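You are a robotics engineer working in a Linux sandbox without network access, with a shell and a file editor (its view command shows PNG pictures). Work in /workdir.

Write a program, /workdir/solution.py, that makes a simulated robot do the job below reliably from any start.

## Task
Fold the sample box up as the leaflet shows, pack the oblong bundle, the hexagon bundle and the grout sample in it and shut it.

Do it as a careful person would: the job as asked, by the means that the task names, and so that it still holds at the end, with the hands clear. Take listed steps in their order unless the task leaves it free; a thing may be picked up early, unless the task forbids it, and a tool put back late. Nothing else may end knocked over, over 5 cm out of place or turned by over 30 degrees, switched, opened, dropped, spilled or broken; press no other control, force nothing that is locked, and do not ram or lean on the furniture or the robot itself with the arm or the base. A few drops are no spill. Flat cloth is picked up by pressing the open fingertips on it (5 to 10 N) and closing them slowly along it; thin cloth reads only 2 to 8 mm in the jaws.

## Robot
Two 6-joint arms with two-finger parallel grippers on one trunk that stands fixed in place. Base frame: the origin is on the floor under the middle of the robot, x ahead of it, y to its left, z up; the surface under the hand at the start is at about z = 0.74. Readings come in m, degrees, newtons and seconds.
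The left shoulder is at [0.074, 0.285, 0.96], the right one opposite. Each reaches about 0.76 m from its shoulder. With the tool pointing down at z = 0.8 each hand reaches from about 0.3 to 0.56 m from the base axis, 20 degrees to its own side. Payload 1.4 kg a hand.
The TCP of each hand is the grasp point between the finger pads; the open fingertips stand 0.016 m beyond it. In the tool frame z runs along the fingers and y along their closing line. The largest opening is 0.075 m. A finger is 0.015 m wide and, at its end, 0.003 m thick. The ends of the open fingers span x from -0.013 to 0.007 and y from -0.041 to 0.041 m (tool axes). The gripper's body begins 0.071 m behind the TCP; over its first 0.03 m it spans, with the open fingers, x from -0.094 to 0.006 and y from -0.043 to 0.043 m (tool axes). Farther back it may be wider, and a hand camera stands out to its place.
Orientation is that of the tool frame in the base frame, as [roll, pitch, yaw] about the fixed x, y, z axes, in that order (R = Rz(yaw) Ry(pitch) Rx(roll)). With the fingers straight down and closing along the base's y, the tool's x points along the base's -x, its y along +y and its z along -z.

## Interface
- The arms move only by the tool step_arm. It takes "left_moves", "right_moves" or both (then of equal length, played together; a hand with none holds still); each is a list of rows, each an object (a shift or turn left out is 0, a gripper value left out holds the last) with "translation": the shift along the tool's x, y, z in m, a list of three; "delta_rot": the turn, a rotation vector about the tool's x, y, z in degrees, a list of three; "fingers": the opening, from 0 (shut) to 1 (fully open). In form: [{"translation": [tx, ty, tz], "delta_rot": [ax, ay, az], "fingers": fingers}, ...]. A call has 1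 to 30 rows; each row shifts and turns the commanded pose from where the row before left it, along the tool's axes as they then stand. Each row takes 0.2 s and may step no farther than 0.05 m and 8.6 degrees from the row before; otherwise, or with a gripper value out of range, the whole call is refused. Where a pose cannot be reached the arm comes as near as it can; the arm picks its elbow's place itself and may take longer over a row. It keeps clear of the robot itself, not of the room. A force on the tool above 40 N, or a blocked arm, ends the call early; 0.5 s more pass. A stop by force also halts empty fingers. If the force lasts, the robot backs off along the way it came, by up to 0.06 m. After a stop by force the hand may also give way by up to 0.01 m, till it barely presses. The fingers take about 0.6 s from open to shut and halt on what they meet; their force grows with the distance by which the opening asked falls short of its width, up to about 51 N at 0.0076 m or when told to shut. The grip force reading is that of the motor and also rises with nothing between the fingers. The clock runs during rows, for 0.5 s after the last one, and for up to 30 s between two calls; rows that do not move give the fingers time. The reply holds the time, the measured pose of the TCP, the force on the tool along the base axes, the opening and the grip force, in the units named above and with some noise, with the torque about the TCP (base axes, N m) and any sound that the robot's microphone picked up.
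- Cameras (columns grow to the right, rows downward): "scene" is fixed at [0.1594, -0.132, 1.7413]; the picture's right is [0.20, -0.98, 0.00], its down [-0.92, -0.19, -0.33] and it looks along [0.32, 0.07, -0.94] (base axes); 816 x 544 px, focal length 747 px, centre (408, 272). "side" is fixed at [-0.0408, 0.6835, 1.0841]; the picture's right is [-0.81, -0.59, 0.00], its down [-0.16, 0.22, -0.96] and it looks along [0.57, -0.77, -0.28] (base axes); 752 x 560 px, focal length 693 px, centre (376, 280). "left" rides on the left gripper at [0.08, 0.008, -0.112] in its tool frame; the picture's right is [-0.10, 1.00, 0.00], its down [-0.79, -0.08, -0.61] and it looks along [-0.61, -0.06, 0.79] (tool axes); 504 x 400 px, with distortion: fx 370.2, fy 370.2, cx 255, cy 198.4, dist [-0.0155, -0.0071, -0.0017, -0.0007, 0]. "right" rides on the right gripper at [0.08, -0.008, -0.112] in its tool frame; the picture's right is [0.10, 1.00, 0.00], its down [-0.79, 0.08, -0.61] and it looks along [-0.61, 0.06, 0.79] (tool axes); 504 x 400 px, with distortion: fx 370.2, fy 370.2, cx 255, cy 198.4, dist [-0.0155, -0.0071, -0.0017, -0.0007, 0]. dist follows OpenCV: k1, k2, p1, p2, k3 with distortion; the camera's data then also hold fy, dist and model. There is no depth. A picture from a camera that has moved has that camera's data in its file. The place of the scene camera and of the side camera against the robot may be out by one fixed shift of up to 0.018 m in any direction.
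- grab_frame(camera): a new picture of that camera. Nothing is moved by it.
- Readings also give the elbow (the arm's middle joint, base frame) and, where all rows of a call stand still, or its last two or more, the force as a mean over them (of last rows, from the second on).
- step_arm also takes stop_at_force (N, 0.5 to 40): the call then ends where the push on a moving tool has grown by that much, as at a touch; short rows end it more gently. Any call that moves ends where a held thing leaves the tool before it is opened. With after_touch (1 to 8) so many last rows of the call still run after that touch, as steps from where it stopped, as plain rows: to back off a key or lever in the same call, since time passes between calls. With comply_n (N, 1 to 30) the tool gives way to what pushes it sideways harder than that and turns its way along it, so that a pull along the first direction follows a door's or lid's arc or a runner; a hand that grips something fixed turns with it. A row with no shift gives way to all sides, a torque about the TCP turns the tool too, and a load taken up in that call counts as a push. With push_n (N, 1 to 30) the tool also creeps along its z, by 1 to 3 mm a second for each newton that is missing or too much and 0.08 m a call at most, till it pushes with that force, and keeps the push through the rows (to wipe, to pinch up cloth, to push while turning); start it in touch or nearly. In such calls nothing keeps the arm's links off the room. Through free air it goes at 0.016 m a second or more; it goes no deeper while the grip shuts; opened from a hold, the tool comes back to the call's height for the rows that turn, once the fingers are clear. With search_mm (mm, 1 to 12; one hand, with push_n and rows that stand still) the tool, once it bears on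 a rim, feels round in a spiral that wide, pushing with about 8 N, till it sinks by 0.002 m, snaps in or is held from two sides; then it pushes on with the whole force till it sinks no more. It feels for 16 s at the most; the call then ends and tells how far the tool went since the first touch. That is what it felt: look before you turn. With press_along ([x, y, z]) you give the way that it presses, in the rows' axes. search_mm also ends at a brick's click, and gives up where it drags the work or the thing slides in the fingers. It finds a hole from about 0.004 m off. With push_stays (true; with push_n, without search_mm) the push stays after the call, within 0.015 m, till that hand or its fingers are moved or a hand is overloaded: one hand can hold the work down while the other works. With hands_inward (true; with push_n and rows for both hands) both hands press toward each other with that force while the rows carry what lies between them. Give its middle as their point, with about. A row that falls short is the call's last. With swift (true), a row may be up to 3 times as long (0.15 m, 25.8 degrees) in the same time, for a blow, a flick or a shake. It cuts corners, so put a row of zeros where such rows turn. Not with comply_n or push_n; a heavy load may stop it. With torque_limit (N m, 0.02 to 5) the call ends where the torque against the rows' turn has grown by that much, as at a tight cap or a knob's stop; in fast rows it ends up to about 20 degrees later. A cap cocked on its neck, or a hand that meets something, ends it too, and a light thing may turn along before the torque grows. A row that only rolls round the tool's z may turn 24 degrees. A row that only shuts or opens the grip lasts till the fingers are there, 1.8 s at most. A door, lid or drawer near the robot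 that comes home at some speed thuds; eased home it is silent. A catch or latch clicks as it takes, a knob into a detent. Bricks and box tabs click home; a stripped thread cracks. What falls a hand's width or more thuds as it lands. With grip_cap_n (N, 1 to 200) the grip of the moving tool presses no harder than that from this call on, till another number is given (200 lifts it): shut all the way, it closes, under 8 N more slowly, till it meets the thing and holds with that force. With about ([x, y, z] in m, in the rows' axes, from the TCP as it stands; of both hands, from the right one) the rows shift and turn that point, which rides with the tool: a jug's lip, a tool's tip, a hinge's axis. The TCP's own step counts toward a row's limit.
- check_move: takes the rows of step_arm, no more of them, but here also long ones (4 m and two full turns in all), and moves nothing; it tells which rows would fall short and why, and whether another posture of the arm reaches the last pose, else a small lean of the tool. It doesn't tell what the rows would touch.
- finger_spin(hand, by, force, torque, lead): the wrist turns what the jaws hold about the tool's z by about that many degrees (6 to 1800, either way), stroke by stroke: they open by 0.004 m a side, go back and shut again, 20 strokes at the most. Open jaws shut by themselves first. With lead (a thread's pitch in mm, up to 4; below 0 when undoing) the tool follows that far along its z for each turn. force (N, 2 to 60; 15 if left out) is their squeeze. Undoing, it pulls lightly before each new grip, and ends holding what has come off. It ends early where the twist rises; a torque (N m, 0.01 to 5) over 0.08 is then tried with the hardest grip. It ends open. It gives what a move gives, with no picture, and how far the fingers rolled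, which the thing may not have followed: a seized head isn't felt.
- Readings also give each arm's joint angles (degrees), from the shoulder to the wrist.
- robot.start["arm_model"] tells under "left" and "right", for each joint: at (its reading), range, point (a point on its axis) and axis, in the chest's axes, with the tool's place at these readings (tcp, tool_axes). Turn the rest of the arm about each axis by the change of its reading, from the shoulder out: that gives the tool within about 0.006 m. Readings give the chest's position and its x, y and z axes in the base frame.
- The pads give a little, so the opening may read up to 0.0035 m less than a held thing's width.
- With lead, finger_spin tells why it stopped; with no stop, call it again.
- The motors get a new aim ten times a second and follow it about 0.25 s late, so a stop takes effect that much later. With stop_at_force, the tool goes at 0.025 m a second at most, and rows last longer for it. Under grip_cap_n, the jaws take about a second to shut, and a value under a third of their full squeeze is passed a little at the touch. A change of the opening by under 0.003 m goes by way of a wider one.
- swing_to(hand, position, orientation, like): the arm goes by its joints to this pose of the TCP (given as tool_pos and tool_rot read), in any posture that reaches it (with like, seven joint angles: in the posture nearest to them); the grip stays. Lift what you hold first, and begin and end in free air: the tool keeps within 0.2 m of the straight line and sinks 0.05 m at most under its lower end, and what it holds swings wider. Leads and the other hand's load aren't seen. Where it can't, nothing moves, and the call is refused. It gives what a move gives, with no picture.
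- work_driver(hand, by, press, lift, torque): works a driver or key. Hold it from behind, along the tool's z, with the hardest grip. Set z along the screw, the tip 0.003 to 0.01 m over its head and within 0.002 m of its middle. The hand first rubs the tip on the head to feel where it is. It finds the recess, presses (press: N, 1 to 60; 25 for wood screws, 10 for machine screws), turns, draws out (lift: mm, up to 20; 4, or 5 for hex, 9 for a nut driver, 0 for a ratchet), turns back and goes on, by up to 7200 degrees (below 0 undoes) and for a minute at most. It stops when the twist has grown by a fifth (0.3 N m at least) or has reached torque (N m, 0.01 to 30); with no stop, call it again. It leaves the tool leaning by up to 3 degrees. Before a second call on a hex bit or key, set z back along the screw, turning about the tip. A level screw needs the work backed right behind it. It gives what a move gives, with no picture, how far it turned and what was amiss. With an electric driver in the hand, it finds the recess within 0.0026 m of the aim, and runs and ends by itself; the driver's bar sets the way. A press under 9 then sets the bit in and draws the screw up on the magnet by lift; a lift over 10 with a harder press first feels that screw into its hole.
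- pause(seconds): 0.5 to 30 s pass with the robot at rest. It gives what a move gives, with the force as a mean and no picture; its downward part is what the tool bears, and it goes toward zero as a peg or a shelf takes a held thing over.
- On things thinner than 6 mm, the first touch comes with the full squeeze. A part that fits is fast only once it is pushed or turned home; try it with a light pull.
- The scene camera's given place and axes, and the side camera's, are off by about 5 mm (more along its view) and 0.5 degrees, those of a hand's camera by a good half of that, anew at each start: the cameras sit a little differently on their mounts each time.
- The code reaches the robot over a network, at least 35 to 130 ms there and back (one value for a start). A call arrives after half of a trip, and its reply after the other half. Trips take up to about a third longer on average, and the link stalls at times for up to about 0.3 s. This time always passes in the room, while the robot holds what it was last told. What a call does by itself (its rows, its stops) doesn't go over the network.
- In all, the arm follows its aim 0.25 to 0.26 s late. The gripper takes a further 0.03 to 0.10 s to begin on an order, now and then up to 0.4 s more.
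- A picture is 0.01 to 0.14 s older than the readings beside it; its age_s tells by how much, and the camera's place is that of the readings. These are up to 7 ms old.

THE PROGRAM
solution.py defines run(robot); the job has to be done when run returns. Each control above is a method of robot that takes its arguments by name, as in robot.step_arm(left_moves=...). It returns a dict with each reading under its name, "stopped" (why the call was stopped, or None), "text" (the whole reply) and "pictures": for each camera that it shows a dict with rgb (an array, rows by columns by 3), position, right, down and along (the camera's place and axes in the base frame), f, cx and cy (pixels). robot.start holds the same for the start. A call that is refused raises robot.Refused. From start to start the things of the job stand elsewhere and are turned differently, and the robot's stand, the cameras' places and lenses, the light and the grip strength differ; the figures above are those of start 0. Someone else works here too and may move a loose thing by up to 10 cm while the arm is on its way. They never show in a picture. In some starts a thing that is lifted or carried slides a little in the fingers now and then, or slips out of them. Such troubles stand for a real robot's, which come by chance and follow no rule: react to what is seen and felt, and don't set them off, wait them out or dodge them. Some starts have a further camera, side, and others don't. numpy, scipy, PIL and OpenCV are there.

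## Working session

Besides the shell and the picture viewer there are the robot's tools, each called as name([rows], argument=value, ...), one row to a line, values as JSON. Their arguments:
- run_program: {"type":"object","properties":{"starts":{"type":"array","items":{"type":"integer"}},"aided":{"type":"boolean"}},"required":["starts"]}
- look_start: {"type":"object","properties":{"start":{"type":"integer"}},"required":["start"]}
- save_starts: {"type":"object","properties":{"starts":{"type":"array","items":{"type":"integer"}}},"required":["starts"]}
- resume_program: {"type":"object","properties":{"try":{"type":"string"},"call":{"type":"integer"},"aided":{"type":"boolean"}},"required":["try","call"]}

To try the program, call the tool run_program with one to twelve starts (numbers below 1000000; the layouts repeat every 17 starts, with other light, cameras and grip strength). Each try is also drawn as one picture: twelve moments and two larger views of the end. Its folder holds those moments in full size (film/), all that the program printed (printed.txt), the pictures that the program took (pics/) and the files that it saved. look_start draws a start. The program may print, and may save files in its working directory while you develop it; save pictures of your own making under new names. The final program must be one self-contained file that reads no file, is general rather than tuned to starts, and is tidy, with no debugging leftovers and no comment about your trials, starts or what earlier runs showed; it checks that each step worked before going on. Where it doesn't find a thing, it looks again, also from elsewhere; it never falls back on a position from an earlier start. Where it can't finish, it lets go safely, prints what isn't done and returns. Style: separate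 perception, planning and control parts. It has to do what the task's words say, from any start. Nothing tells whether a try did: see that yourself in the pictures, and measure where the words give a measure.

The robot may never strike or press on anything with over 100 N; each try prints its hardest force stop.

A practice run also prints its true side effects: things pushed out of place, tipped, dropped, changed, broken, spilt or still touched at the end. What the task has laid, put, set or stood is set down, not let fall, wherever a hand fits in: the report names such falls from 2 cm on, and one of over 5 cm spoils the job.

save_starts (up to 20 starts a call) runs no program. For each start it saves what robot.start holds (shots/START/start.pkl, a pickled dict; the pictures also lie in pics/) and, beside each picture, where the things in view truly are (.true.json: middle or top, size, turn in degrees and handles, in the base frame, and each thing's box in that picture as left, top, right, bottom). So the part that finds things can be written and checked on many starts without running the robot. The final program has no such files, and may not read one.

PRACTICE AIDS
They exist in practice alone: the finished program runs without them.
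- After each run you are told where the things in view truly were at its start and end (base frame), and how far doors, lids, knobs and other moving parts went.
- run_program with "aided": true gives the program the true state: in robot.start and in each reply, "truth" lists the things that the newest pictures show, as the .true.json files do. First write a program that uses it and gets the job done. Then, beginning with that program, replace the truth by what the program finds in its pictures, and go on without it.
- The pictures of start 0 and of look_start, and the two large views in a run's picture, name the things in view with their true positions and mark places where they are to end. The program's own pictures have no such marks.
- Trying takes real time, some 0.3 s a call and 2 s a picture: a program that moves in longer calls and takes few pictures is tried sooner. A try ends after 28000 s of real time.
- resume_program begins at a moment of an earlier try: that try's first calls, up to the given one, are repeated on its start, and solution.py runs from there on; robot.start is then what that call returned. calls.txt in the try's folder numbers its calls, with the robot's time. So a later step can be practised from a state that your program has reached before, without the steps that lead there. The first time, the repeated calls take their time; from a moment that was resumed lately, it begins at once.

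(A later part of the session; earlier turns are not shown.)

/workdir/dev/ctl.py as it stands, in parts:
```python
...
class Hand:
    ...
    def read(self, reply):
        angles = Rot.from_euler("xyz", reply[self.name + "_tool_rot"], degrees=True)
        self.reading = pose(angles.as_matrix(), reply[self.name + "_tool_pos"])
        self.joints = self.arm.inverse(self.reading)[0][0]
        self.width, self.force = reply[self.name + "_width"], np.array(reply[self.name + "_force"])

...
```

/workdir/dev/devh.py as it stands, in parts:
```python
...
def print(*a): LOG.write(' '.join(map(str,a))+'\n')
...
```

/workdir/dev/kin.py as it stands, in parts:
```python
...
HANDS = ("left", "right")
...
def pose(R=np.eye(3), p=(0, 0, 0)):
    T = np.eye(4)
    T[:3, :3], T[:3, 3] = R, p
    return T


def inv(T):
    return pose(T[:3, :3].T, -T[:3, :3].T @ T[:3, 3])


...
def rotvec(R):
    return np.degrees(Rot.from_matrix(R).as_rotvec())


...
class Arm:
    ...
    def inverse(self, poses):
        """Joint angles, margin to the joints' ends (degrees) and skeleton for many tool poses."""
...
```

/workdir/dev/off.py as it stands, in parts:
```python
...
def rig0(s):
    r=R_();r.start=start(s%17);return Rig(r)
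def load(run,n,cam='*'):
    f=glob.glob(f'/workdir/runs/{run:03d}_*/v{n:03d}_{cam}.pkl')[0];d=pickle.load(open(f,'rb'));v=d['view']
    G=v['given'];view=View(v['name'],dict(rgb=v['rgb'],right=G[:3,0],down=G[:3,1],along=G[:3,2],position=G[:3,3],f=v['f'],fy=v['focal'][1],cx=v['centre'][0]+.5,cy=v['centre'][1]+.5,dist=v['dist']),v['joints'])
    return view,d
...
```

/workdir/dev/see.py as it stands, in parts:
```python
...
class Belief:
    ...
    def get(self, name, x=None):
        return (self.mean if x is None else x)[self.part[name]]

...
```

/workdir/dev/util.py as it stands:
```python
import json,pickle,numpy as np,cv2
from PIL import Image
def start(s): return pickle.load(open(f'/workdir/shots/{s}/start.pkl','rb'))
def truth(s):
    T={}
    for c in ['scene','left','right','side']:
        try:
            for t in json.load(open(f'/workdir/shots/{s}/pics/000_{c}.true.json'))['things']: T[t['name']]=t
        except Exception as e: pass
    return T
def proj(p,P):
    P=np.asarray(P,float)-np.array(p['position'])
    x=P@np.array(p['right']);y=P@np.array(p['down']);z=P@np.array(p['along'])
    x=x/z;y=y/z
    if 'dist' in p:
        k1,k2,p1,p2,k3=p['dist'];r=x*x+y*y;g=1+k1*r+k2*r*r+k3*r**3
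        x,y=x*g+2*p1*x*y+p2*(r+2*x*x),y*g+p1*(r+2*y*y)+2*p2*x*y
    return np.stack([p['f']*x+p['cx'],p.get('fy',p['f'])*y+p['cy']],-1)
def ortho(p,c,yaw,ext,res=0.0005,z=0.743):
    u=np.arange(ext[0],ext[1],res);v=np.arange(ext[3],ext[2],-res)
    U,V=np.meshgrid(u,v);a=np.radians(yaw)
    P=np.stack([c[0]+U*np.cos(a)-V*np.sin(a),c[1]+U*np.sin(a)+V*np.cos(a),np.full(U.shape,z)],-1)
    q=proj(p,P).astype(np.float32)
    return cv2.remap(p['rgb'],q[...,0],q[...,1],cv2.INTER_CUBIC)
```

```bash
cd /workdir; python3 - <<'E'
from PIL import Image
import glob
fs=['runs/018_start0/pics/011_right.png','runs/018_start0/pics/010_left.png','runs/018_start0/pics/031_left.png','runs/018_start0/pics/052_left.png','runs/018_start8/pics/030_left.png','runs/018_start0/pics/053_right.png']
M=Image.new('RGB',(1512,800))
for i,f in enumerate(fs):
    try: M.paste(Image.open(f).convert('RGB'),(i%3*504,i//3*400))
    except Exception as e: print(e)
M.save('/tmp/m.png')
E
cat > /tmp/t.py <<'E'
exec(open('/workdir/dev/off.py').read())
def calls(d):
    f=open(d+'/calls.pkl','rb');o=[]
    while 1:
        try:o.append(pickle.load(f))
        except EOFError: return o
for s in (3,0,8):
    rig=rig0(s);cmd={h:rig.hands[h].reading.copy() for h in HANDS}
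    for n,k,kw,r in calls(f'/workdir/runs/018_start{s}'):
        if k!='step_arm': continue
        for h in HANDS:
            rows=kw.get(h+'_moves',[]);P=[]
            for row in rows: cmd[h]=cmd[h]@pose(cv2.Rodrigues(np.radians(row['delta_rot']))[0],row['translation']);P.append(cmd[h])
            H=rig.hands[h];H.read(r)
            if rows:
                D=inv(H.reading)@cmd[h]
                if np.linalg.norm(D[:3,3])>0.025 or r['stopped']: print(s,n,h,len(rows),'off %.0f mm %.1f deg'%(1000*np.linalg.norm(D[:3,3]),np.linalg.norm(rotvec(D[:3,:3]))),H.arm.inverse(cmd[h])[0][0]-H.joints,H.force,(r['stopped'] or '')[:40])
                if r['stopped'] or 'reach' in str(r.get('text','')): cmd[h]=H.reading
E
python3 /tmp/t.py | head -40
```

```text
[Errno 2] No such file or directory: 'runs/018_start0/pics/011_right.png'
[Errno 2] No such file or directory: 'runs/018_start0/pics/010_left.png'
[Errno 2] No such file or directory: 'runs/018_start0/pics/031_left.png'
[Errno 2] No such file or directory: 'runs/018_start8/pics/030_left.png'
3 8 right 6 off 158 mm 26.7 deg [-0.2  7.3  4.8 14.1  2.9 -2.4] [-0.3  1.1  0.8] stopped in row 6 (right hand): the arm w
3 9 right 5 off 25 mm 3.6 deg [ 0.1 -2.  -0.2 -1.3 -0.1  0.1] [-1.1 -1.3 -1.1] 
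3 16 right 10 off 226 mm 36.7 deg [ 0.2 11.1  1.5 24.   6.1 -3.9] [-2.4 -3.3  2.3] stopped in row 10 (right hand): the arm 
3 17 right 4 off 40 mm 6.0 deg [ 0.  -5.   4.7 -5.9 -0.3  0.4] [-0.7 -2.6 -0.3] 
0 5 left 6 off 76 mm 11.8 deg [-0.2  5.3  2.9  1.9  6.8 -1.9] [ 2.1 -1.8 16. ] 
0 6 left 4 off 76 mm 11.7 deg [-0.2  5.2  2.9  1.8  6.7 -1.9] [ 1.1 -3.  16.3] 
0 8 left 9 off 85 mm 14.1 deg [ 0.9  5.6  3.4  5.   3.1 -1. ] [ 4.2 -0.4 17.8] 
0 8 right 9 off 83 mm 16.8 deg [  0.    1.4  -3.2 -15.1   1.2   2.2] [-14.3  -9.2  14.9] 
0 12 left 6 off 87 mm 14.3 deg [ 1.   5.6  3.5  5.1  3.  -1. ] [ 3.5 -0.3 16.1] 
0 16 left 6 off 76 mm 11.9 deg [-0.1  5.3  2.9  2.   6.7 -1.8] [ 1.  -1.  16.7] 
0 26 right 6 off 91 mm 15.7 deg [ 0.1  5.7  3.5  5.4 -6.   0.9] [ 1.2  0.7 18.2] 
0 27 right 3 off 90 mm 15.6 deg [ 0.1  5.7  3.4  5.3 -5.9  0.8] [ 0.3  0.7 18.1] 
0 29 left 7 off 66 mm 13.0 deg [ 2.8  0.8  2.5  7.8 -4.7  1.7] [12.4  3.8  0.9] 
0 29 right 7 off 61 mm 8.5 deg [-0.2  5.4  2.2 -0.2 -4.2  0.1] [-3.1 -0.6 17. ] 
0 33 right 6 off 61 mm 8.3 deg [-0.2  5.4  2.1 -0.2 -4.1  0.1] [-3.2 -1.2 20. ] 
0 37 right 6 off 91 mm 15.5 deg [ 0.1  5.9  3.5  4.9 -5.8  1. ] [-0.1 -0.3 19.3] 
0 47 right 6 off 96 mm 15.4 deg [ 0.3  6.3  3.7  4.9  2.7 -1. ] [-1.4 -0.5 18.7] 
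0 48 right 4 off 97 mm 15.4 deg [ 0.2  6.4  3.8  4.9  2.6 -0.9] [ 0.2  0.4 18.3] 
0 50 left 7 off 64 mm 13.9 deg [ 1.5  0.6  3.1  9.2 -4.3  1.6] [8.3 5.1 1.2] 
0 50 right 7 off 74 mm 9.8 deg [-0.4  5.9  2.5 -0.1  5.1 -0.1] [-3.4 -4.1 19.1] 
0 54 right 6 off 74 mm 9.6 deg [-0.4  5.8  2.8 -0.6  5.1 -0.1] [-2.4 -0.8 18.1] 
0 58 right 5 off 97 mm 15.4 deg [ 0.1  6.5  3.7  4.8  2.7 -0.9] [-0.3 -1.7 18.2] 
8 5 left 6 off 52 mm 5.4 deg [ 0.1  4.9  2.6 -4.   4.1 -0.5] [-0.4  1.4 17.3] 
8 6 left 4 off 53 mm 5.4 deg [ 0.1  4.9  2.7 -4.   4.  -0.5] [ 1.1 -0.8 17.6] 
8 8 left 9 off 60 mm 7.9 deg [ 1.1  5.5  3.  -0.7  0.5  0. ] [ 1.3  2.5 17.2] 
8 12 left 6 off 60 mm 8.0 deg [ 1.1  5.5  3.1 -0.7  0.3  0. ] [ 1.5  2.3 17.1] 
8 16 left 6 off 54 mm 5.7 deg [-0.   5.1  2.6 -3.6  4.  -0.8] [-0.2  0.2 17. ] 
8 25 right 6 off 98 mm 15.8 deg [-0.1  5.9  3.8  4.2  7.7 -0.6] [ 0.2 -0.7 16.5] 
8 26 right 4 off 98 mm 15.8 deg [-0.1  6.   3.7  4.2  7.7 -0.7] [-1.5  0.2 16.9] 
8 28 left 7 off 58 mm 12.4 deg [ 2.5  0.9  2.1  8.  -5.   1.6] [8.8 6.  2.5] 
8 28 right 7 off 74 mm 10.4 deg [-0.3  5.1  3.1 -2.1  8.3  0.3] [-4.5 -4.5 17. ] 
8 32 right 6 off 74 mm 10.2 deg [-0.3  5.2  3.  -2.2  8.2  0.3] [-3.4 -2.4 17.4] 
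8 36 right 6 off 98 mm 15.7 deg [-0.1  6.1  3.6  4.1  7.6 -0.7] [ 1.8  2.3 17. ] 
8 45 right 6 off 132 mm 21.4 deg [ 0.2  6.9  4.6  8.3  8.9 -1.4] [ 2.4  2.8 12.7] 
8 46 right 5 off 37 mm 8.3 deg [ 0.9  3.6 -2.2  5.7  4.3 -0.1] [ 1.5  2.7 -1.6] 
```

View /tmp/m.png

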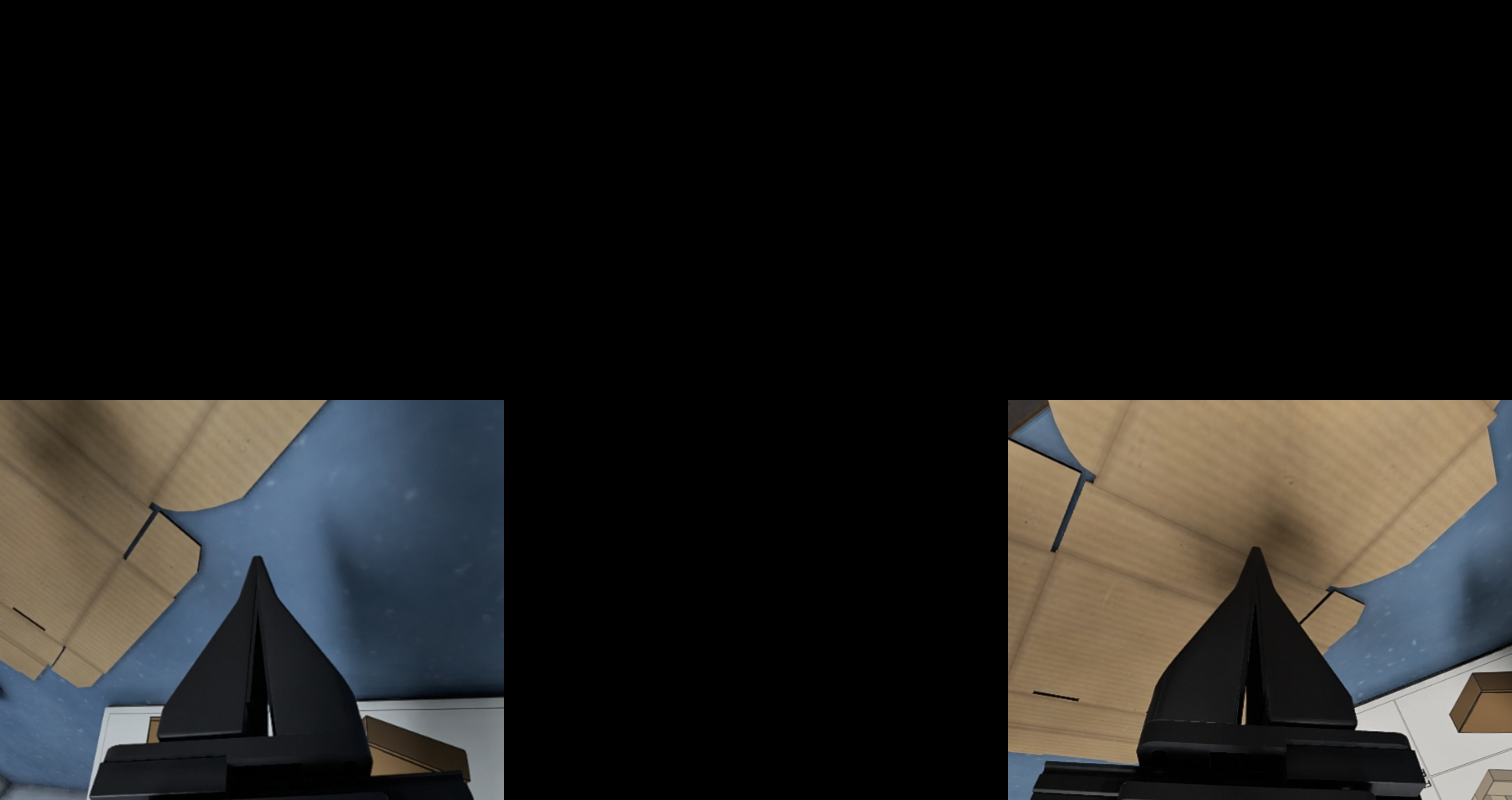

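```bash
cd /workdir; ls; wc -l dev/*.py; cat dev/mk.sh; cat dev/model.py dev/shape.py
```

```text
__pycache__
dev
pics
runs
shots
solution.py
start0
    20 dev/an1.py
    42 dev/an2.py
    17 dev/an3.py
   170 dev/ctl.py
    69 dev/devh.py
    22 dev/devj.py
    21 dev/e1.py
    13 dev/e10.py
    22 dev/e11.py
     4 dev/e12.py
    30 dev/e2.py
    25 dev/e3.py
    23 dev/e4.py
    27 dev/e5.py
    52 dev/e6.py
    44 dev/e7.py
    42 dev/e8.py
    44 dev/e9.py
    65 dev/exp_base.py
    66 dev/fing.py
    56 dev/fit0.py
   121 dev/job.py
   136 dev/kin.py
    76 dev/model.py
    10 dev/mont.py
    20 dev/off.py
    42 dev/place.py
   340 dev/plan.py
   396 dev/see.py
    33 dev/shape.py
    12 dev/t1.py
    24 dev/util.py
  2084 total
#!/bin/bash
cd /workdir/dev; cat kin.py model.py shape.py see.py place.py plan.py ctl.py job.py devh.py devj.py "$@" > ../solution.py; python3 -m py_compile ../solution.py


# ----------------------------------------------------------------------------- the box
# Box frame: origin on the table under the middle of the floor, u across, v toward the lid.

CARD = 0.003
HALF_U, HALF_V, WALL = 0.0915, 0.0815, 0.051
EAR_V, EAR_END = 0.078, 0.136
TOP_V, INNER_V, INNER_END, TAB_END = -0.1325, -0.1395, -0.189, -0.192
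LID_V, FLAP_V, FLAP_END = 0.1325, 0.2855, 0.3285
WING_U, WING_END = 0.0875, 0.1305


def _mirror(points, su=1, sv=1):
    points = np.array(points, float) * [su, sv]
    return points if su * sv > 0 else points[::-1]


def _symmetric(half):
    return np.vstack([half, _mirror(half, -1)])


def _panels():
    """name: (parent, point on the crease, crease axis, outline in the flat blank, anticlockwise)."""
    edge = HALF_U + WALL
    side = [(HALF_U, -EAR_V), (edge, -EAR_V), (edge, EAR_V), (HALF_U, EAR_V)]
    ear = [(0.0945, EAR_V), (0.141, EAR_V), (0.141, 0.116), (0.1315, EAR_END), (0.0945, EAR_END)]
    wing = [(WING_U, 0.1385), (0.0985, 0.1415), (0.1095, 0.1505), (0.1205, 0.1655), (WING_END, 0.1865),
            (WING_END, 0.2625), (WING_U, 0.2795)]
    inner = [(0.034, INNER_END), (0.034, TAB_END), (0.067, TAB_END), (0.067, INNER_END), (0.0875, INNER_END),
             (0.089, INNER_V)]
    panels = {
        "floor": (None, (0, 0), Z, _symmetric([(HALF_U, -HALF_V), (HALF_U, HALF_V)])),
        "front": ("floor", (0, -HALF_V), -X, _symmetric([(HALF_U, TOP_V), (HALF_U, -HALF_V)])),
        "top": ("front", (0, TOP_V), -X, _symmetric([(0.089, INNER_V), (0.089, TOP_V)])),
        "inner": ("top", (0, INNER_V), -X, _symmetric(inner)),
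        "back": ("floor", (0, HALF_V), X, _symmetric([(HALF_U, HALF_V), (HALF_U, LID_V)])),
        "lid": ("back", (0, LID_V), X, _symmetric([(WING_U, LID_V), (WING_U, FLAP_V)])),
        "flap": ("lid", (0, FLAP_V), X, _symmetric([(0.0815, FLAP_V), (0.0715, FLAP_END)])),
    }
    for name, s in (("near", -1), ("far", 1)):
        panels[name] = ("floor", (s * HALF_U, 0), -s * Y, _mirror(side, s))
        panels[name + " front ear"] = (name, (0, -EAR_V), -X, _mirror(ear, s, -1))
        panels[name + " back ear"] = (name, (0, EAR_V), X, _mirror(ear, s))
        panels[name + " wing"] = ("lid", (s * WING_U, 0), -s * Y, _mirror(wing, s))
    return panels


PANELS = _panels()
CREASES = [name for name in PANELS if name != "floor"]
SLOTS = [_mirror([(0.0325, -0.0732), (0.070, -0.0732), (0.070, -0.078), (0.0325, -0.078)], s) for s in (-1, 1)]


def panel_frames(angles):
    """Where each panel of the flat blank is carried by these crease angles, in the box frame."""
    frames = {}
    for name, (parent, point, axis, _) in PANELS.items():
        frames[name] = np.eye(4) if parent is None else \
            frames[parent] @ about([*point, CARD / 2], axis, angles.get(name, 0.0))
    return frames


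def at_height(points, z):
    points = np.asarray(points, float)
    return np.column_stack([points, np.broadcast_to(z, len(points))])


# ----------------------------------------------------------------------------- the gripper
# Outline of one finger in tool axes (y counted from its inner face), down the back and up the inner face.

TIP, OPEN = 0.0148, 0.075
FINGER = np.array([(9.0, 21.6, -53.9), (7.4, 6.8, -13.8), (6.7, 2.35, 14.3),
                   (5.4, 0, 14.85), (-5.95, 0, 14.6), (-26.45, 0, -11.95)]) / 1000

ITEMS = {"oblong bundle": np.array([0.102, 0.051, 0.021]), "hexagon bundle": np.array([0.059, 0.051, 0.021]),
         "grout sample": np.array([0.049, 0.049, 0.03])}


# ----------------------------------------------------------------------------- shapes, as balls (x, y, z, radius)

def finger_balls(width):
    balls = []
    for up, count in ((2.5, 3), (11, 4), (21, 4), (34, 4), (50, 4), (68, 4)):
        thick = 2.3 + 0.16 * up + 0.21 * max(up - 28, 0)
        radius = thick / 2 + 1
        for x in np.linspace(-6 - 0.78 * up + radius, 7.5 + 0.03 * up - radius, count):
            balls += [(x, side * (500 * width + thick / 2), 1000 * TIP - up, radius) for side in (-1, 1)]
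    return np.array(balls) / 1000


BODY = np.array([(x, y, -80, 15) for x in (-81, -44, -7) for y in (-32, 0, 32)] +
                [(-85, y, -62, 11) for y in (-30, 0, 30)] +
                [(-44, 0, -105, 33), (-44, 0, -135, 33), (-44, 0, -168, 40),
                 (0, 0, -104, 10), (20, 0, -106, 10), (40, 0, -108, 10), (60, 0, -110, 10), (82, 0, -114, 22)]) / 1000


def hand_balls(tools, width):
    balls = np.vstack([finger_balls(width), BODY])
    centres = np.einsum("nij,kj->nki", tools[:, :3, :3], balls[:, :3]) + tools[:, None, :3, 3]
    return np.concatenate([centres, np.broadcast_to(balls[:, 3:], (*centres.shape[:2], 1))], 2)


def arm_balls(skeleton):
    """Balls along the upper arm, the forearm and the wrist's links."""
    shoulder, elbow, crook, neck, wrist, motor = skeleton.transpose(1, 0, 2)
    links = [(shoulder, elbow, 0.046, 5), (elbow, crook, 0.05, 1), (crook, neck, 0.042, 5), (neck, wrist, 0.04, 2),
             (neck, motor, 0.038, 2)]
    return np.stack([np.column_stack([a + (b - a) * (i + 1) / count, np.full(len(a), radius)])
                     for a, b, radius, count in links for i in range(count)], 1)
```

```bash
cd /workdir; cat dev/kin.py dev/plan.py
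```

```text
import copy

import numpy as np
import cv2
from scipy.spatial.transform import Rotation as Rot

X, Y, Z = np.eye(3)
HANDS = ("left", "right")


def unit(v):
    v = np.asarray(v, float)
    return v / np.linalg.norm(v, axis=-1, keepdims=True)


def turn(axis, degrees):
    return cv2.Rodrigues(unit(axis) * np.radians(degrees))[0]


def pose(R=np.eye(3), p=(0, 0, 0)):
    T = np.eye(4)
    T[:3, :3], T[:3, 3] = R, p
    return T


def inv(T):
    return pose(T[:3, :3].T, -T[:3, :3].T @ T[:3, 3])


def apply(T, points):
    return np.asarray(points, float) @ T[:3, :3].T + T[:3, 3]


def about(point, axis, degrees):
    R = turn(axis, degrees)
    return pose(R, np.asarray(point, float) - R @ point)


def shifted(T, by):
    return pose(T[:3, :3], T[:3, 3] + by)


def rotvec(R):
    return np.degrees(Rot.from_matrix(R).as_rotvec())


def aim(along, x_hint):
    """Tool axes with the fingers along one direction and x nearest to another."""
    z = unit(along)
    y = unit(np.cross(z, x_hint))
    return np.stack([np.cross(y, z), y, z], 1)


def blend(A, B, s):
    w = Rot.from_matrix(A[:3, :3].T @ B[:3, :3]).as_rotvec()
    return pose(A[:3, :3] @ cv2.Rodrigues(w * s)[0], A[:3, 3] * (1 - s) + B[:3, 3] * s)


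def wrap(degrees):
    return (np.asarray(degrees) + 180.0) % 360.0 - 180.0


class Arm:
    """Closed-form kinematics: base yaw, three parallel pitch joints, wrist yaw and roll."""

    def __init__(self, model, chest):
        used = [0, 1, 3, 4, 5, 6]
        self.at = np.array(model["at"])[used]
        self.range = np.array(model["range"])[used]
        self.point = apply(chest, model["point"])[used]
        self.axis = unit(np.array(model["axis"])[used] @ chest[:3, :3].T)
        self.tool = chest @ pose(Rot.from_matrix(np.array(model["tool_axes"]).T).as_matrix(), model["tcp"])
        p, a = self.point, self.axis
        wrist = p[5] + a[5] * ((p[4] - p[5]) @ a[5])
        self.wrist_in_tool = apply(inv(self.tool), wrist)
        out = np.cross(a[1], Z)
        self.heading = np.arctan2(out[1], out[0])
        flat = lambda v: complex(v @ out, v @ Z)
        self.shoulder = flat(p[1] - p[0])
        self.upper, self.fore, self.neck = flat(p[2] - p[1]), flat(p[3] - p[2]), flat(wrist - p[3])
        self.neck_axis, self.crook = flat(a[4]), 0.06j / (0.245 + 0.06j) * 1.1
        self.wrist_at = self._wrist_angles(self.tool[None, :3, :3], a[1][None], a[4][None])

    def _wrist_angles(self, R, normal, neck_axis):
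        roll_axis = R[:, :, 2] * np.sign(self.axis[5] @ self.tool[:3, 2])
        yaw = np.arctan2((np.cross(normal, roll_axis) * neck_axis).sum(1), (normal * roll_axis).sum(1))
        roll = np.arctan2((np.cross(neck_axis, R[:, :, 0]) * roll_axis).sum(1), (neck_axis * R[:, :, 0]).sum(1))
        return np.degrees(np.stack([yaw, roll], 1))

    def forward(self, q):
        T = np.eye(4)
        for point, axis, change in zip(self.point, self.axis, q - self.at):
            T = T @ about(point, axis, change)
        return T @ self.tool

    def inverse(self, poses):
        """Joint angles, margin to the joints' ends (degrees) and skeleton for many tool poses."""
        poses = np.asarray(poses).reshape(-1, 4, 4)
        R = poses[:, :3, :3]
        wrist = poses[:, :3, 3] + R @ self.wrist_in_tool
        d = wrist - self.point[0]
        heading = np.arctan2(d[:, 1], d[:, 0])
        out = np.stack([np.cos(heading), np.sin(heading), 0 * heading], 1)
        normal = np.cross(Z, out)
        side = np.sign(np.cross(self.axis[1], self.tool[:3, 2]) @ self.axis[4])
        neck_axis = side * unit(np.cross(normal, R[:, :, 2]) + 1e-12)
        neck_turn = ((neck_axis * out).sum(1) + 1j * neck_axis[:, 2]) / self.neck_axis
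        neck_turn /= np.abs(neck_turn)
        goal = np.hypot(d[:, 0], d[:, 1]) + 1j * d[:, 2] - self.neck * neck_turn - self.shoulder
        a, b, c = abs(self.upper), abs(self.fore), np.abs(goal)
        cos = (a * a + c * c - b * b) / (2 * a * c)
        upper = a * goal / c * np.exp(1j * np.arccos(np.clip(cos, -1, 1)))
        pitch = -np.degrees(np.angle([upper / self.upper, (goal - upper) / self.fore, neck_turn]))
        sign = np.sign(self.axis[1:4] @ self.axis[1])
        change = np.column_stack([np.degrees(heading - self.heading) * np.sign(self.axis[0, 2]),
                                  pitch[0], (pitch[1] - pitch[0]) * sign[1], (pitch[2] - pitch[1]) * sign[2],
                                  self._wrist_angles(R, normal, neck_axis) - self.wrist_at])
        middle = self.range.mean(1)
        q = middle + wrap(self.at + change - middle)
        margin = np.minimum(q - self.range[:, 0], self.range[:, 1] - q).min(1)
        margin = np.minimum(margin, (a + b - 0.004 - c) * 600)
        lift = lambda w: self.point[0] + w.real[:, None] * out + w.imag[:, None] * Z
        shoulder = np.full(len(R), self.shoulder)
        crook = upper + (goal - upper) * self.crook
        skeleton = np.stack([lift(shoulder), lift(shoulder + upper), lift(shoulder + crook), lift(shoulder + goal),
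                             wrist, wrist - 0.06 * neck_axis], 1)
        return q, margin, skeleton

    def axes(self, q):
        """A point on each joint's axis and its direction, at these joint angles."""
        T, points, axes = np.eye(4), [], []
        for point, axis, change in zip(self.point, self.axis, q - self.at):
            points.append(apply(T, point))
            axes.append(T[:3, :3] @ axis)
            T = T @ about(point, axis, change)
        return np.array(points), np.array(axes)


# ----------------------------------------------------------------------------- planning: what is in the way

BASES = {"left": np.array([0.06, 0.3, 0.92]), "right": np.array([0.06, -0.3, 0.92])}
FINGER_BALLS = len(finger_balls(0))
HAND_BALLS = FINGER_BALLS + len(BODY)


def block(frame, low, high):
    """A box as six planes (normal, offset)."""
    normals = np.vstack([frame[:3, :3].T, -frame[:3, :3].T])
    return np.column_stack([normals, normals @ frame[:3, 3] + np.r_[high, -np.array(low)]])


def gaps(balls, solids):
    """The least room between each set of balls (..., n, 4) and the solids."""
    if not len(solids):
        return np.ones(balls.shape[:-2])
    planes = np.float32(solids).transpose(1, 0, 2)
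    centres = np.float32(balls[..., :3]).reshape(-1, 3)
    beyond = centres @ planes[0, :, :3].T - planes[0, :, 3]
    for plane in planes[1:]:
        np.maximum(beyond, centres @ plane[:, :3].T - plane[:, 3], out=beyond)
    return (beyond.min(1).reshape(balls.shape[:-1]) - balls[..., 3]).min(-1)


def ball_gaps(sets, others):
    """The least room between each set of balls (..., n, 4) and other balls (m, 4)."""
    a, b = np.float32(sets).reshape(-1, 4), np.float32(others)
    square = (a[:, :3] ** 2).sum(1)[:, None] + (b[:, :3] ** 2).sum(1) - 2 * a[:, :3] @ b[:, :3].T
    return ((np.sqrt(np.maximum(square, 0)) - b[:, 3]).min(1) - a[:, 3]).reshape(sets.shape[:-1]).min(-1)


def shortfall(value, least, ample):
    """A cost that is 0 where the value is ample, 1 where it just does, and endless below."""
    return np.where(value < least, np.inf, np.clip((ample - value) / (ample - least), 0, 1) ** 2)


class Scene:
    """The arms, the table, the leaflet, the loose things and the box, as the planner takes them."""

    def __init__(self, arms, table, leaflet, things, box, angles):
        self.arms, self.table, self.leaflet, self.things, self.box, self.angles = arms, table, leaflet, things, box, angles
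        deep, wide, high = LEAFLET
        stand = block(leaflet, (0, -wide / 2 - 0.015, 0), (deep, wide / 2 + 0.015, high))
        for row, x in ((0, deep), (3, 0)):
            normal = leaflet[:3, :3] @ unit([high * np.sign(x - deep / 2), 0, deep / 2])
            stand[row] = [*normal, normal @ apply(leaflet, [x, 0, 0])]
        self.fixed = [stand, block(np.eye(4), (-0.1, -0.45, 0.8), (0.172, 0.45, 0.895))]
        self.top = block(np.eye(4), (-1, -2, 0), (2, 2, TABLE))

    def but(self, **changes):
        other = copy.copy(self)
        other.__dict__.update(changes)
        return other

    def on_table(self, points):
        """How far inside the table's outline these points lie."""
        inward = unit(np.roll(self.table, -1, 0) - self.table)[:, ::-1] * [-1, 1]
        return (points[..., :2] @ inward.T - (inward * self.table).sum(1)).min(-1)

    def solids(self, angles=None, touched=()):
        """The solids that the fingers must keep off, and those that they may touch."""
        frames = panel_frames({**self.angles, **(angles or {})})
        parts = {name: block(self.box @ frames[name], [*ring.min(0), 0], [*ring.max(0), CARD])
                 for name, (*_, ring) in PANELS.items()}
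        parts.update({name: block(frame, -ITEMS[name] / 2, ITEMS[name] / 2) for name, frame in self.things.items()})
        flat = [name for name in frames if apply(frames[name], at_height(PANELS[name][3], 0))[:, 2].max() < 0.006]
        touched = {*touched, *(flat if "table" in touched else ())}
        parts["table"] = self.top
        return (self.fixed + [solid for name, solid in parts.items() if name not in touched],
                [solid for name, solid in parts.items() if name in touched])

    def balls(self, hand, tools, width):
        return np.concatenate([hand_balls(tools, width), arm_balls(self.arms[hand].inverse(tools)[2])], 1)

    def room(self, hand, balls, angles=None, touched=()):
        """Room around the fingers and around the rest of the arm."""
        off, met = self.solids(angles, touched)
        trunk = np.concatenate([balls[:, HAND_BALLS:HAND_BALLS + 5], np.tile([*BASES[hand], 0.05], (len(balls), 1, 1))], 1)
        body = balls[:, FINGER_BALLS:HAND_BALLS]
        own = np.linalg.norm(body[:, :, None, :3] - trunk[:, None, :, :3], axis=3) - body[..., 3:] - trunk[:, None, :, 3]
        rest = np.minimum(gaps(balls[:, FINGER_BALLS:], off + met), own.min((1, 2)) - 0.012)
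        return gaps(balls[:, :FINGER_BALLS], off), rest


# ----------------------------------------------------------------------------- planning: choosing how to hold the hands

class Option:
    """One hand's way through a piece of work: its key poses in the box frame and what they were made from."""

    def __init__(self, hand, cost, keys, balls, made_of):
        self.hand, self.cost, self.keys, self.balls, self.made_of = hand, cost, keys, balls, made_of


def orientations(tilts, turns=16):
    """Tool axes for fingers that point down, leaning by these angles toward all sides."""
    around = [turn(Z, a) for a in np.arange(turns) * 360 / turns]
    leans = [side @ turn(Y, tilt) @ -Z for tilt in tilts for side in (around if tilt else around[:1])]
    return np.array([aim(along, side @ X) for along in leans for side in around])


def tool_poses(axes, tips, tip=(0, 0, TIP)):
    """Poses with these axes that put a point of the tool at these places."""
    T = np.zeros((*np.broadcast_shapes(axes.shape[:-2], tips.shape[:-1]), 4, 4))
    T[..., :3, :3], T[..., :3, 3], T[..., 3, 3] = axes, tips - axes @ np.array(tip, float), 1
    return T


def raised(tools, by):
    tools = tools.copy()
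    tools[..., 2, 3] += by
    return tools


def options(scene, keys, checks, cost, made_of, hands=HANDS, count=12, tried=260):
    """The best and unlike ones among many ways (n, k, 4, 4); checks tell each key's width, creases and contacts."""
    found = []
    for hand in hands:
        index = np.flatnonzero(np.isfinite(cost))
        tools = scene.box @ keys[index]
        joints, margin, skeleton = scene.arms[hand].inverse(tools)
        joints, shape = joints.reshape(*tools.shape[:2], 6), tools.shape[:2]
        total = cost[index] + shortfall(margin.reshape(shape).min(1, initial=90), 5, 22)
        total[np.abs(np.diff(joints, axis=1)).max((1, 2), initial=0) > 100] = np.inf
        marks = np.concatenate([tools[:, 1, :3, 3] + tools[:, 1, :3, :3] @ p for p in ([0.08, 0, -0.11], [-0.04, 0, -0.17])], 1)
        best = unlike(total, marks, tried, 0.03)
        if not len(best):
            continue
        balls, fingers, rest = [], [], []
        for k, (width, angles, touched) in enumerate(checks):
            balls.append(scene.balls(hand, tools[best, k], width))
            for values, value in zip((fingers, rest), scene.room(hand, balls[-1], angles, touched)):
                values.append(value)
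        total = total[best] + shortfall(np.min(fingers, 0), 0.002, 0.012) + shortfall(np.min(rest, 0), 0.005, 0.025)
        found += [Option(hand, total[i], keys[index[best[i]]], np.concatenate([b[i] for b in balls]), made_of[index[best[i]]])
                  for i in unlike(total, marks[best], count, 0.05)]
    return sorted(found, key=lambda option: option.cost)


def unlike(cost, marks, count, apart):
    cost, chosen = cost.copy(), []
    while len(chosen) < count and np.isfinite(cost).any():
        chosen.append(int(cost.argmin()))
        cost[((marks - marks[chosen[-1]]) ** 2).sum(1) < apart ** 2] = np.inf
    return np.array(chosen, int)


def best_pair(workers, holders, extra=lambda worker, holder: 0.0):
    """The worker and the holder that keep clear of each other at the least cost, with that cost."""
    best = (np.inf, None, None)
    for worker in workers:
        others = [(h, worker.cost + h.cost + extra(worker, h)) for h in holders if h.hand != worker.hand]
        others = [(holder, cost) for holder, cost in others if cost < best[0]]
        for first in range(0, len(others), 20):
            batch = [(holder, cost) for holder, cost in others[first:first + 20] if cost < best[0]]
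            if batch:
                room = ball_gaps(np.array([holder.balls[::2] for holder, _ in batch]), worker.balls[::2])
                for (holder, cost), penalty in zip(batch, 2 * shortfall(room, 0.022, 0.06)):
                    best = min(best, (cost + penalty, worker, holder), key=lambda pair: pair[0])
    return best


# ----------------------------------------------------------------------------- planning: folds

HOVER = 0.085
_up = np.arange(0, 60, 1.5)
_thick = 2.3 + 0.16 * _up + 0.21 * np.maximum(_up - 28, 0)
SHUT_FINGERS = np.vstack([np.column_stack([x, side * y, -_up]) for side in (-1, 1)
                          for x, y in ((6.3 + 0.04 * _up, _thick), (-6 - 0.78 * _up, 2.3 + 0.06 * _up))]) / 1000
LEANS = orientations((0, 8, 16, 24, 32, 40))
HOLDS = orientations((0, 12, 24, 36, 45), 12)


def tilt_of(axes):
    return np.degrees(np.arccos(np.clip(-axes[..., 2, 2], -1, 1)))


def leading(axes, way, up):
    """The point of the shut fingers, so far above their lowest, that lies farthest along this way."""
    points = np.einsum("nij,mj->nmi", axes, SHUT_FINGERS)
    height = points[..., 2] - points[..., 2].min(1, keepdims=True)
    pick = np.where(np.abs(height - up) < 0.0016, points @ way, -1).argmax(1)
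    return points[np.arange(len(axes)), pick]


class Fold:
    """A panel that is pushed round from its outer face, near a place on its free edge."""

    def __init__(self, panel, edge, outward, places, force, depth=0.014):
        self.panel, self.places, self.force, self.depth = panel, places, force, depth
        self.edge, self.outward = np.array([*edge, 0.0]), np.array([*outward, 0.0])
        self.upright, self.along = panel.endswith(" ear"), np.abs(np.cross(self.outward, Z))
        self.family = [n for n, carried in zip(PANELS, EDGES.carried_by[panel]) if carried]

    def corner(self, angles, place):
        return apply(panel_frames(angles)[self.panel], self.edge + np.multiply.outer(place, self.along))

    def at_edge(self, axes, angles, place, depth):
        """Fingertip places that bring the fingers' side against the edge, with their end this far below it."""
        corner = self.corner(angles, place)
        return corner - leading(axes, -self.outward, min(depth, max(corner[..., 2].min() - 0.001, 0)))

    def on_face(self, axes, angles, place, tips=None):
        """Fingertip places that touch the outer face; or, for given places, how deep they would sink into it."""
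        frame, ring = panel_frames(angles)[self.panel], PANELS[self.panel][3]
        spot = self.edge - self.depth * self.outward + np.multiply.outer(place, self.along) if tips is None else \
            apply(inv(frame), tips)
        points = np.einsum("nij,mj->nmi", frame[:3, :3].T @ axes, SHUT_FINGERS) + spot[:, None]
        over = ((points[..., :2] > ring.min(0) + 0.001) & (points[..., :2] < ring.max(0) - 0.001)).all(2)
        sunk = np.where(over, points[..., 2], -1).max(1)
        return apply(frame, spot - sunk[:, None] * Z) if tips is None else sunk

    def tips(self, axes, angles, place):
        face = self.on_face(axes, angles, place)
        if self.upright or (panel_frames(angles)[self.panel][:3, :3] @ self.outward) @ self.outward < -0.2:
            return face
        edge = self.at_edge(axes, angles, place, self.depth)
        return np.where((self.on_face(axes, angles, place, edge) > 0.001)[:, None], face, edge)

    def push(self, angles, across, radial):
        """A force on the panel: onto its outer face, and toward its crease."""
        return panel_frames(angles)[self.panel][:3, :3] @ (across * Z - radial * self.outward)

    def grip_cost(self, axes):
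        """Fingers get under an edge only if they lead with their very end and don't overhang."""
        low, lead, high = (leading(axes, -self.outward, up) for up in (0, 0.0015, 0.014))
        ramp = np.degrees(np.arctan2((high - lead) @ self.outward, 0.0125))
        lowest = np.einsum("nj,mj->nm", axes[:, 2], SHUT_FINGERS).min(1)
        blunt = np.maximum(lead[:, 2] - lowest, (leading(axes, -self.outward, 0.003) - low) @ -self.outward)
        return 1.5 * shortfall(ramp, -13, 6) + shortfall(-blunt, -0.0022, -0.0005)


FOLDS = {"flap": Fold("flap", (0, FLAP_END), (0, 1), (-0.045, 0, 0.045), 4.5),
         "front": Fold("inner", (0, INNER_END), (0, -1), (-0.015, 0.015), 2.5, 0.02),
         "back": Fold("lid", (0, FLAP_V + CARD / 2), (0, 1), (-0.05, 0, 0.05), 1.5, 0.03)}
for _side, _s in (("near", -1), ("far", 1)):
    FOLDS[_side] = Fold(_side, (_s * (HALF_U + WALL), 0), (_s, 0), (-0.055, 0, 0.055), 4.0)
    FOLDS[_side + " wing"] = Fold(_side + " wing", (_s * WING_END, 0), (_s, 0), (0.2, 0.225, 0.248), 4.0, 0.012)
    for _end, _t in (("front", -1), ("back", 1)):
        FOLDS[f"{_side} {_end} ear"] = Fold(f"{_side} {_end} ear", (0, _t * EAR_END), (0, _t), (_s * 0.118,), 1.2, 0.018)


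def holders(scene, spots, states, hands=HANDS):
    """Ways to press the box onto the table with shut fingers at one of these places."""
    spots = at_height(spots, CARD)
    spots = spots[scene.on_table(apply(scene.box, spots)) > 0.02]
    axes, tips = np.repeat(HOLDS, len(spots), 0), np.tile(spots, (len(HOLDS), 1))
    lowest = np.repeat(np.einsum("nj,mj->nm", HOLDS[:, 2], SHUT_FINGERS).min(1), len(spots))
    down = tool_poses(axes, tips - lowest[:, None] * Z)
    keys = np.stack([raised(down, HOVER)] + [down] * len(states), 1)
    checks = [(0, None, ())] + [(0, angles, ("table",)) for angles in states]
    found = options(scene, keys, checks, (tilt_of(axes) / 45) ** 2, tips, hands, count=90, tried=320)
    for option in found:
        option.balls = option.balls[:2 * len(option.balls) // len(checks)]
    return found


def grid(us, vs):
    return np.array([(u, v) for u in us for v in vs])


def plan_fold(scene, crease, states):
    """A worker that pushes the panel through these states, and a holder."""
    fold = FOLDS[crease]
    ear = fold.upright
    states = [{**scene.angles, **state} for state in states]
    leans = LEANS[tilt_of(LEANS) < 33] if ear else LEANS
    cost = (tilt_of(leans) / 45) ** 2 + (0 if ear or fold.corner(states[0], 0.0)[2] > 0.03 else fold.grip_cost(leans))
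    leans, cost = leans[np.isfinite(cost)], cost[np.isfinite(cost)]
    axes, place = np.repeat(leans, len(fold.places), 0), np.tile(fold.places, len(leans))
    tips = np.stack([fold.tips(axes, state, place) for state in states], 1)
    start = tips[:, 0] + (fold.push(states[0], -0.014, 0) if ear else 0.012 * fold.outward)
    cost = np.repeat(cost, len(fold.places))
    if start[:, 2].min() < 0.006:
        cost = cost + shortfall(scene.on_table(apply(scene.box, start)), 0.008, 0.02)
    keys = tool_poses(axes[:, None], np.concatenate([start[:, None], start[:, None], tips], 1))
    keys[:, 0, 2, 3] += np.maximum(HOVER - start[:, 2], 0.04)
    touched = ["table", *fold.family] + ([PANELS[crease][0]] if ear else [])
    checks = [(0, None, ())] + [(0, state, touched) for state in states[:1] + states]
    workers = options(scene, keys, checks, cost, place)
    if not workers:
        return np.inf, None, None
    if ear:
        spots = grid((-0.05, 0, 0.05), (-0.11, -0.05, 0, 0.05, 0.11))
    elif "wing" in crease or crease == "flap":
        spots = grid((-0.05, -0.025, 0, 0.025, 0.05), (0.178, 0.2, 0.225))
    else:
        spots = grid((-0.05, -0.025, 0, 0.025, 0.05), (-0.055, -0.025, 0, 0.03, 0.06))
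    spots = spots[((at_height(spots, 0) - fold.edge) @ fold.outward > -0.18) | ear | (crease in ("front", "back"))]

    def off_line(worker, holder):
        return 0.0 if ear else float(shortfall(-abs(holder.made_of @ fold.along - worker.made_of), -0.09, -0.02))

    hands = {HANDS[worker.hand == "left"] for worker in workers}
    return best_pair(workers, holders(scene, spots, [states[0], states[len(states) // 2], states[-1]], hands), off_line)


# ----------------------------------------------------------------------------- planning: ways through free air

def plan_travel(scene, now, goals, widths, random):
    """Equally long lists of poses that take the hands to their goals clear of everything, or None."""
    joints = {h: [scene.arms[h].inverse(T)[0][0] for T in (now[h], goals.get(h, now[h]))] for h in HANDS}

    def sample(ways):
        stations = [dict(zip(HANDS, pair)) for pair in zip(*(ways[h] for h in HANDS))]
        tools = {h: [now[h]] for h in HANDS}
        for a, b in zip(stations, stations[1:]):
            count = int(max(np.abs(a[h] - b[h]).max() for h in HANDS) / 5) + 1
            for h in HANDS:
                tools[h] += [scene.arms[h].forward(a[h] + (b[h] - a[h]) * (i + 1) / count) for i in range(count)]
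        return {h: np.array(tools[h]) for h in HANDS}

    def room(tools):
        balls = {h: scene.balls(h, tools[h], widths[h]) for h in HANDS}
        between = np.array([ball_gaps(a[::2], b[::2]) for a, b in zip(*balls.values())]) - 0.025
        rooms = [between] + [value for h in HANDS for value in scene.room(h, balls[h])]
        return min((values - min(0.02, values[0] - 0.003, values[-1] - 0.003)).min() for values in rooms)

    def detour(h, spread):
        a, b = joints[h]
        out = np.sign(BASES[h][1]) * np.sign(scene.arms[h].axis[0, 2])
        via = (a + b) / 2 + spread * (np.array([22 * out, -14, -2, 8, 0, 0]) + random.normal(size=6) * [18, 12, 14, 18, 20, 30])
        return np.clip(via, *(scene.arms[h].range + [10, -10]).T)

    best = (-np.inf, None)
    for attempt in range(120):
        (a, b), (c, d) = joints.values()
        if attempt < 3:
            ways = [([a, b], [c, d]), ([a, b, b], [c, c, d]), ([a, a, b], [c, d, d])][attempt]
        else:
            u, v = (detour(h, min(0.3 + attempt / 40, 1.5)) for h in HANDS)
            ways = [([a, u, b], [c, v, d]), ([a, u, u, b], [c, c, d, d]), ([a, a, b, b], [c, v, v, d]),
                    ([a, u, b], [c, (c + d) / 2, d]), ([a, (a + b) / 2, b], [c, v, d])][attempt % 5]
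        tools = sample(dict(zip(HANDS, ways)))
        best = max(best, (room(tools), tools), key=lambda route: route[0])
        if best[0] >= 0:
            break
    return {h: list(best[1][h][1:]) for h in HANDS} if best[0] > -0.012 else None
```

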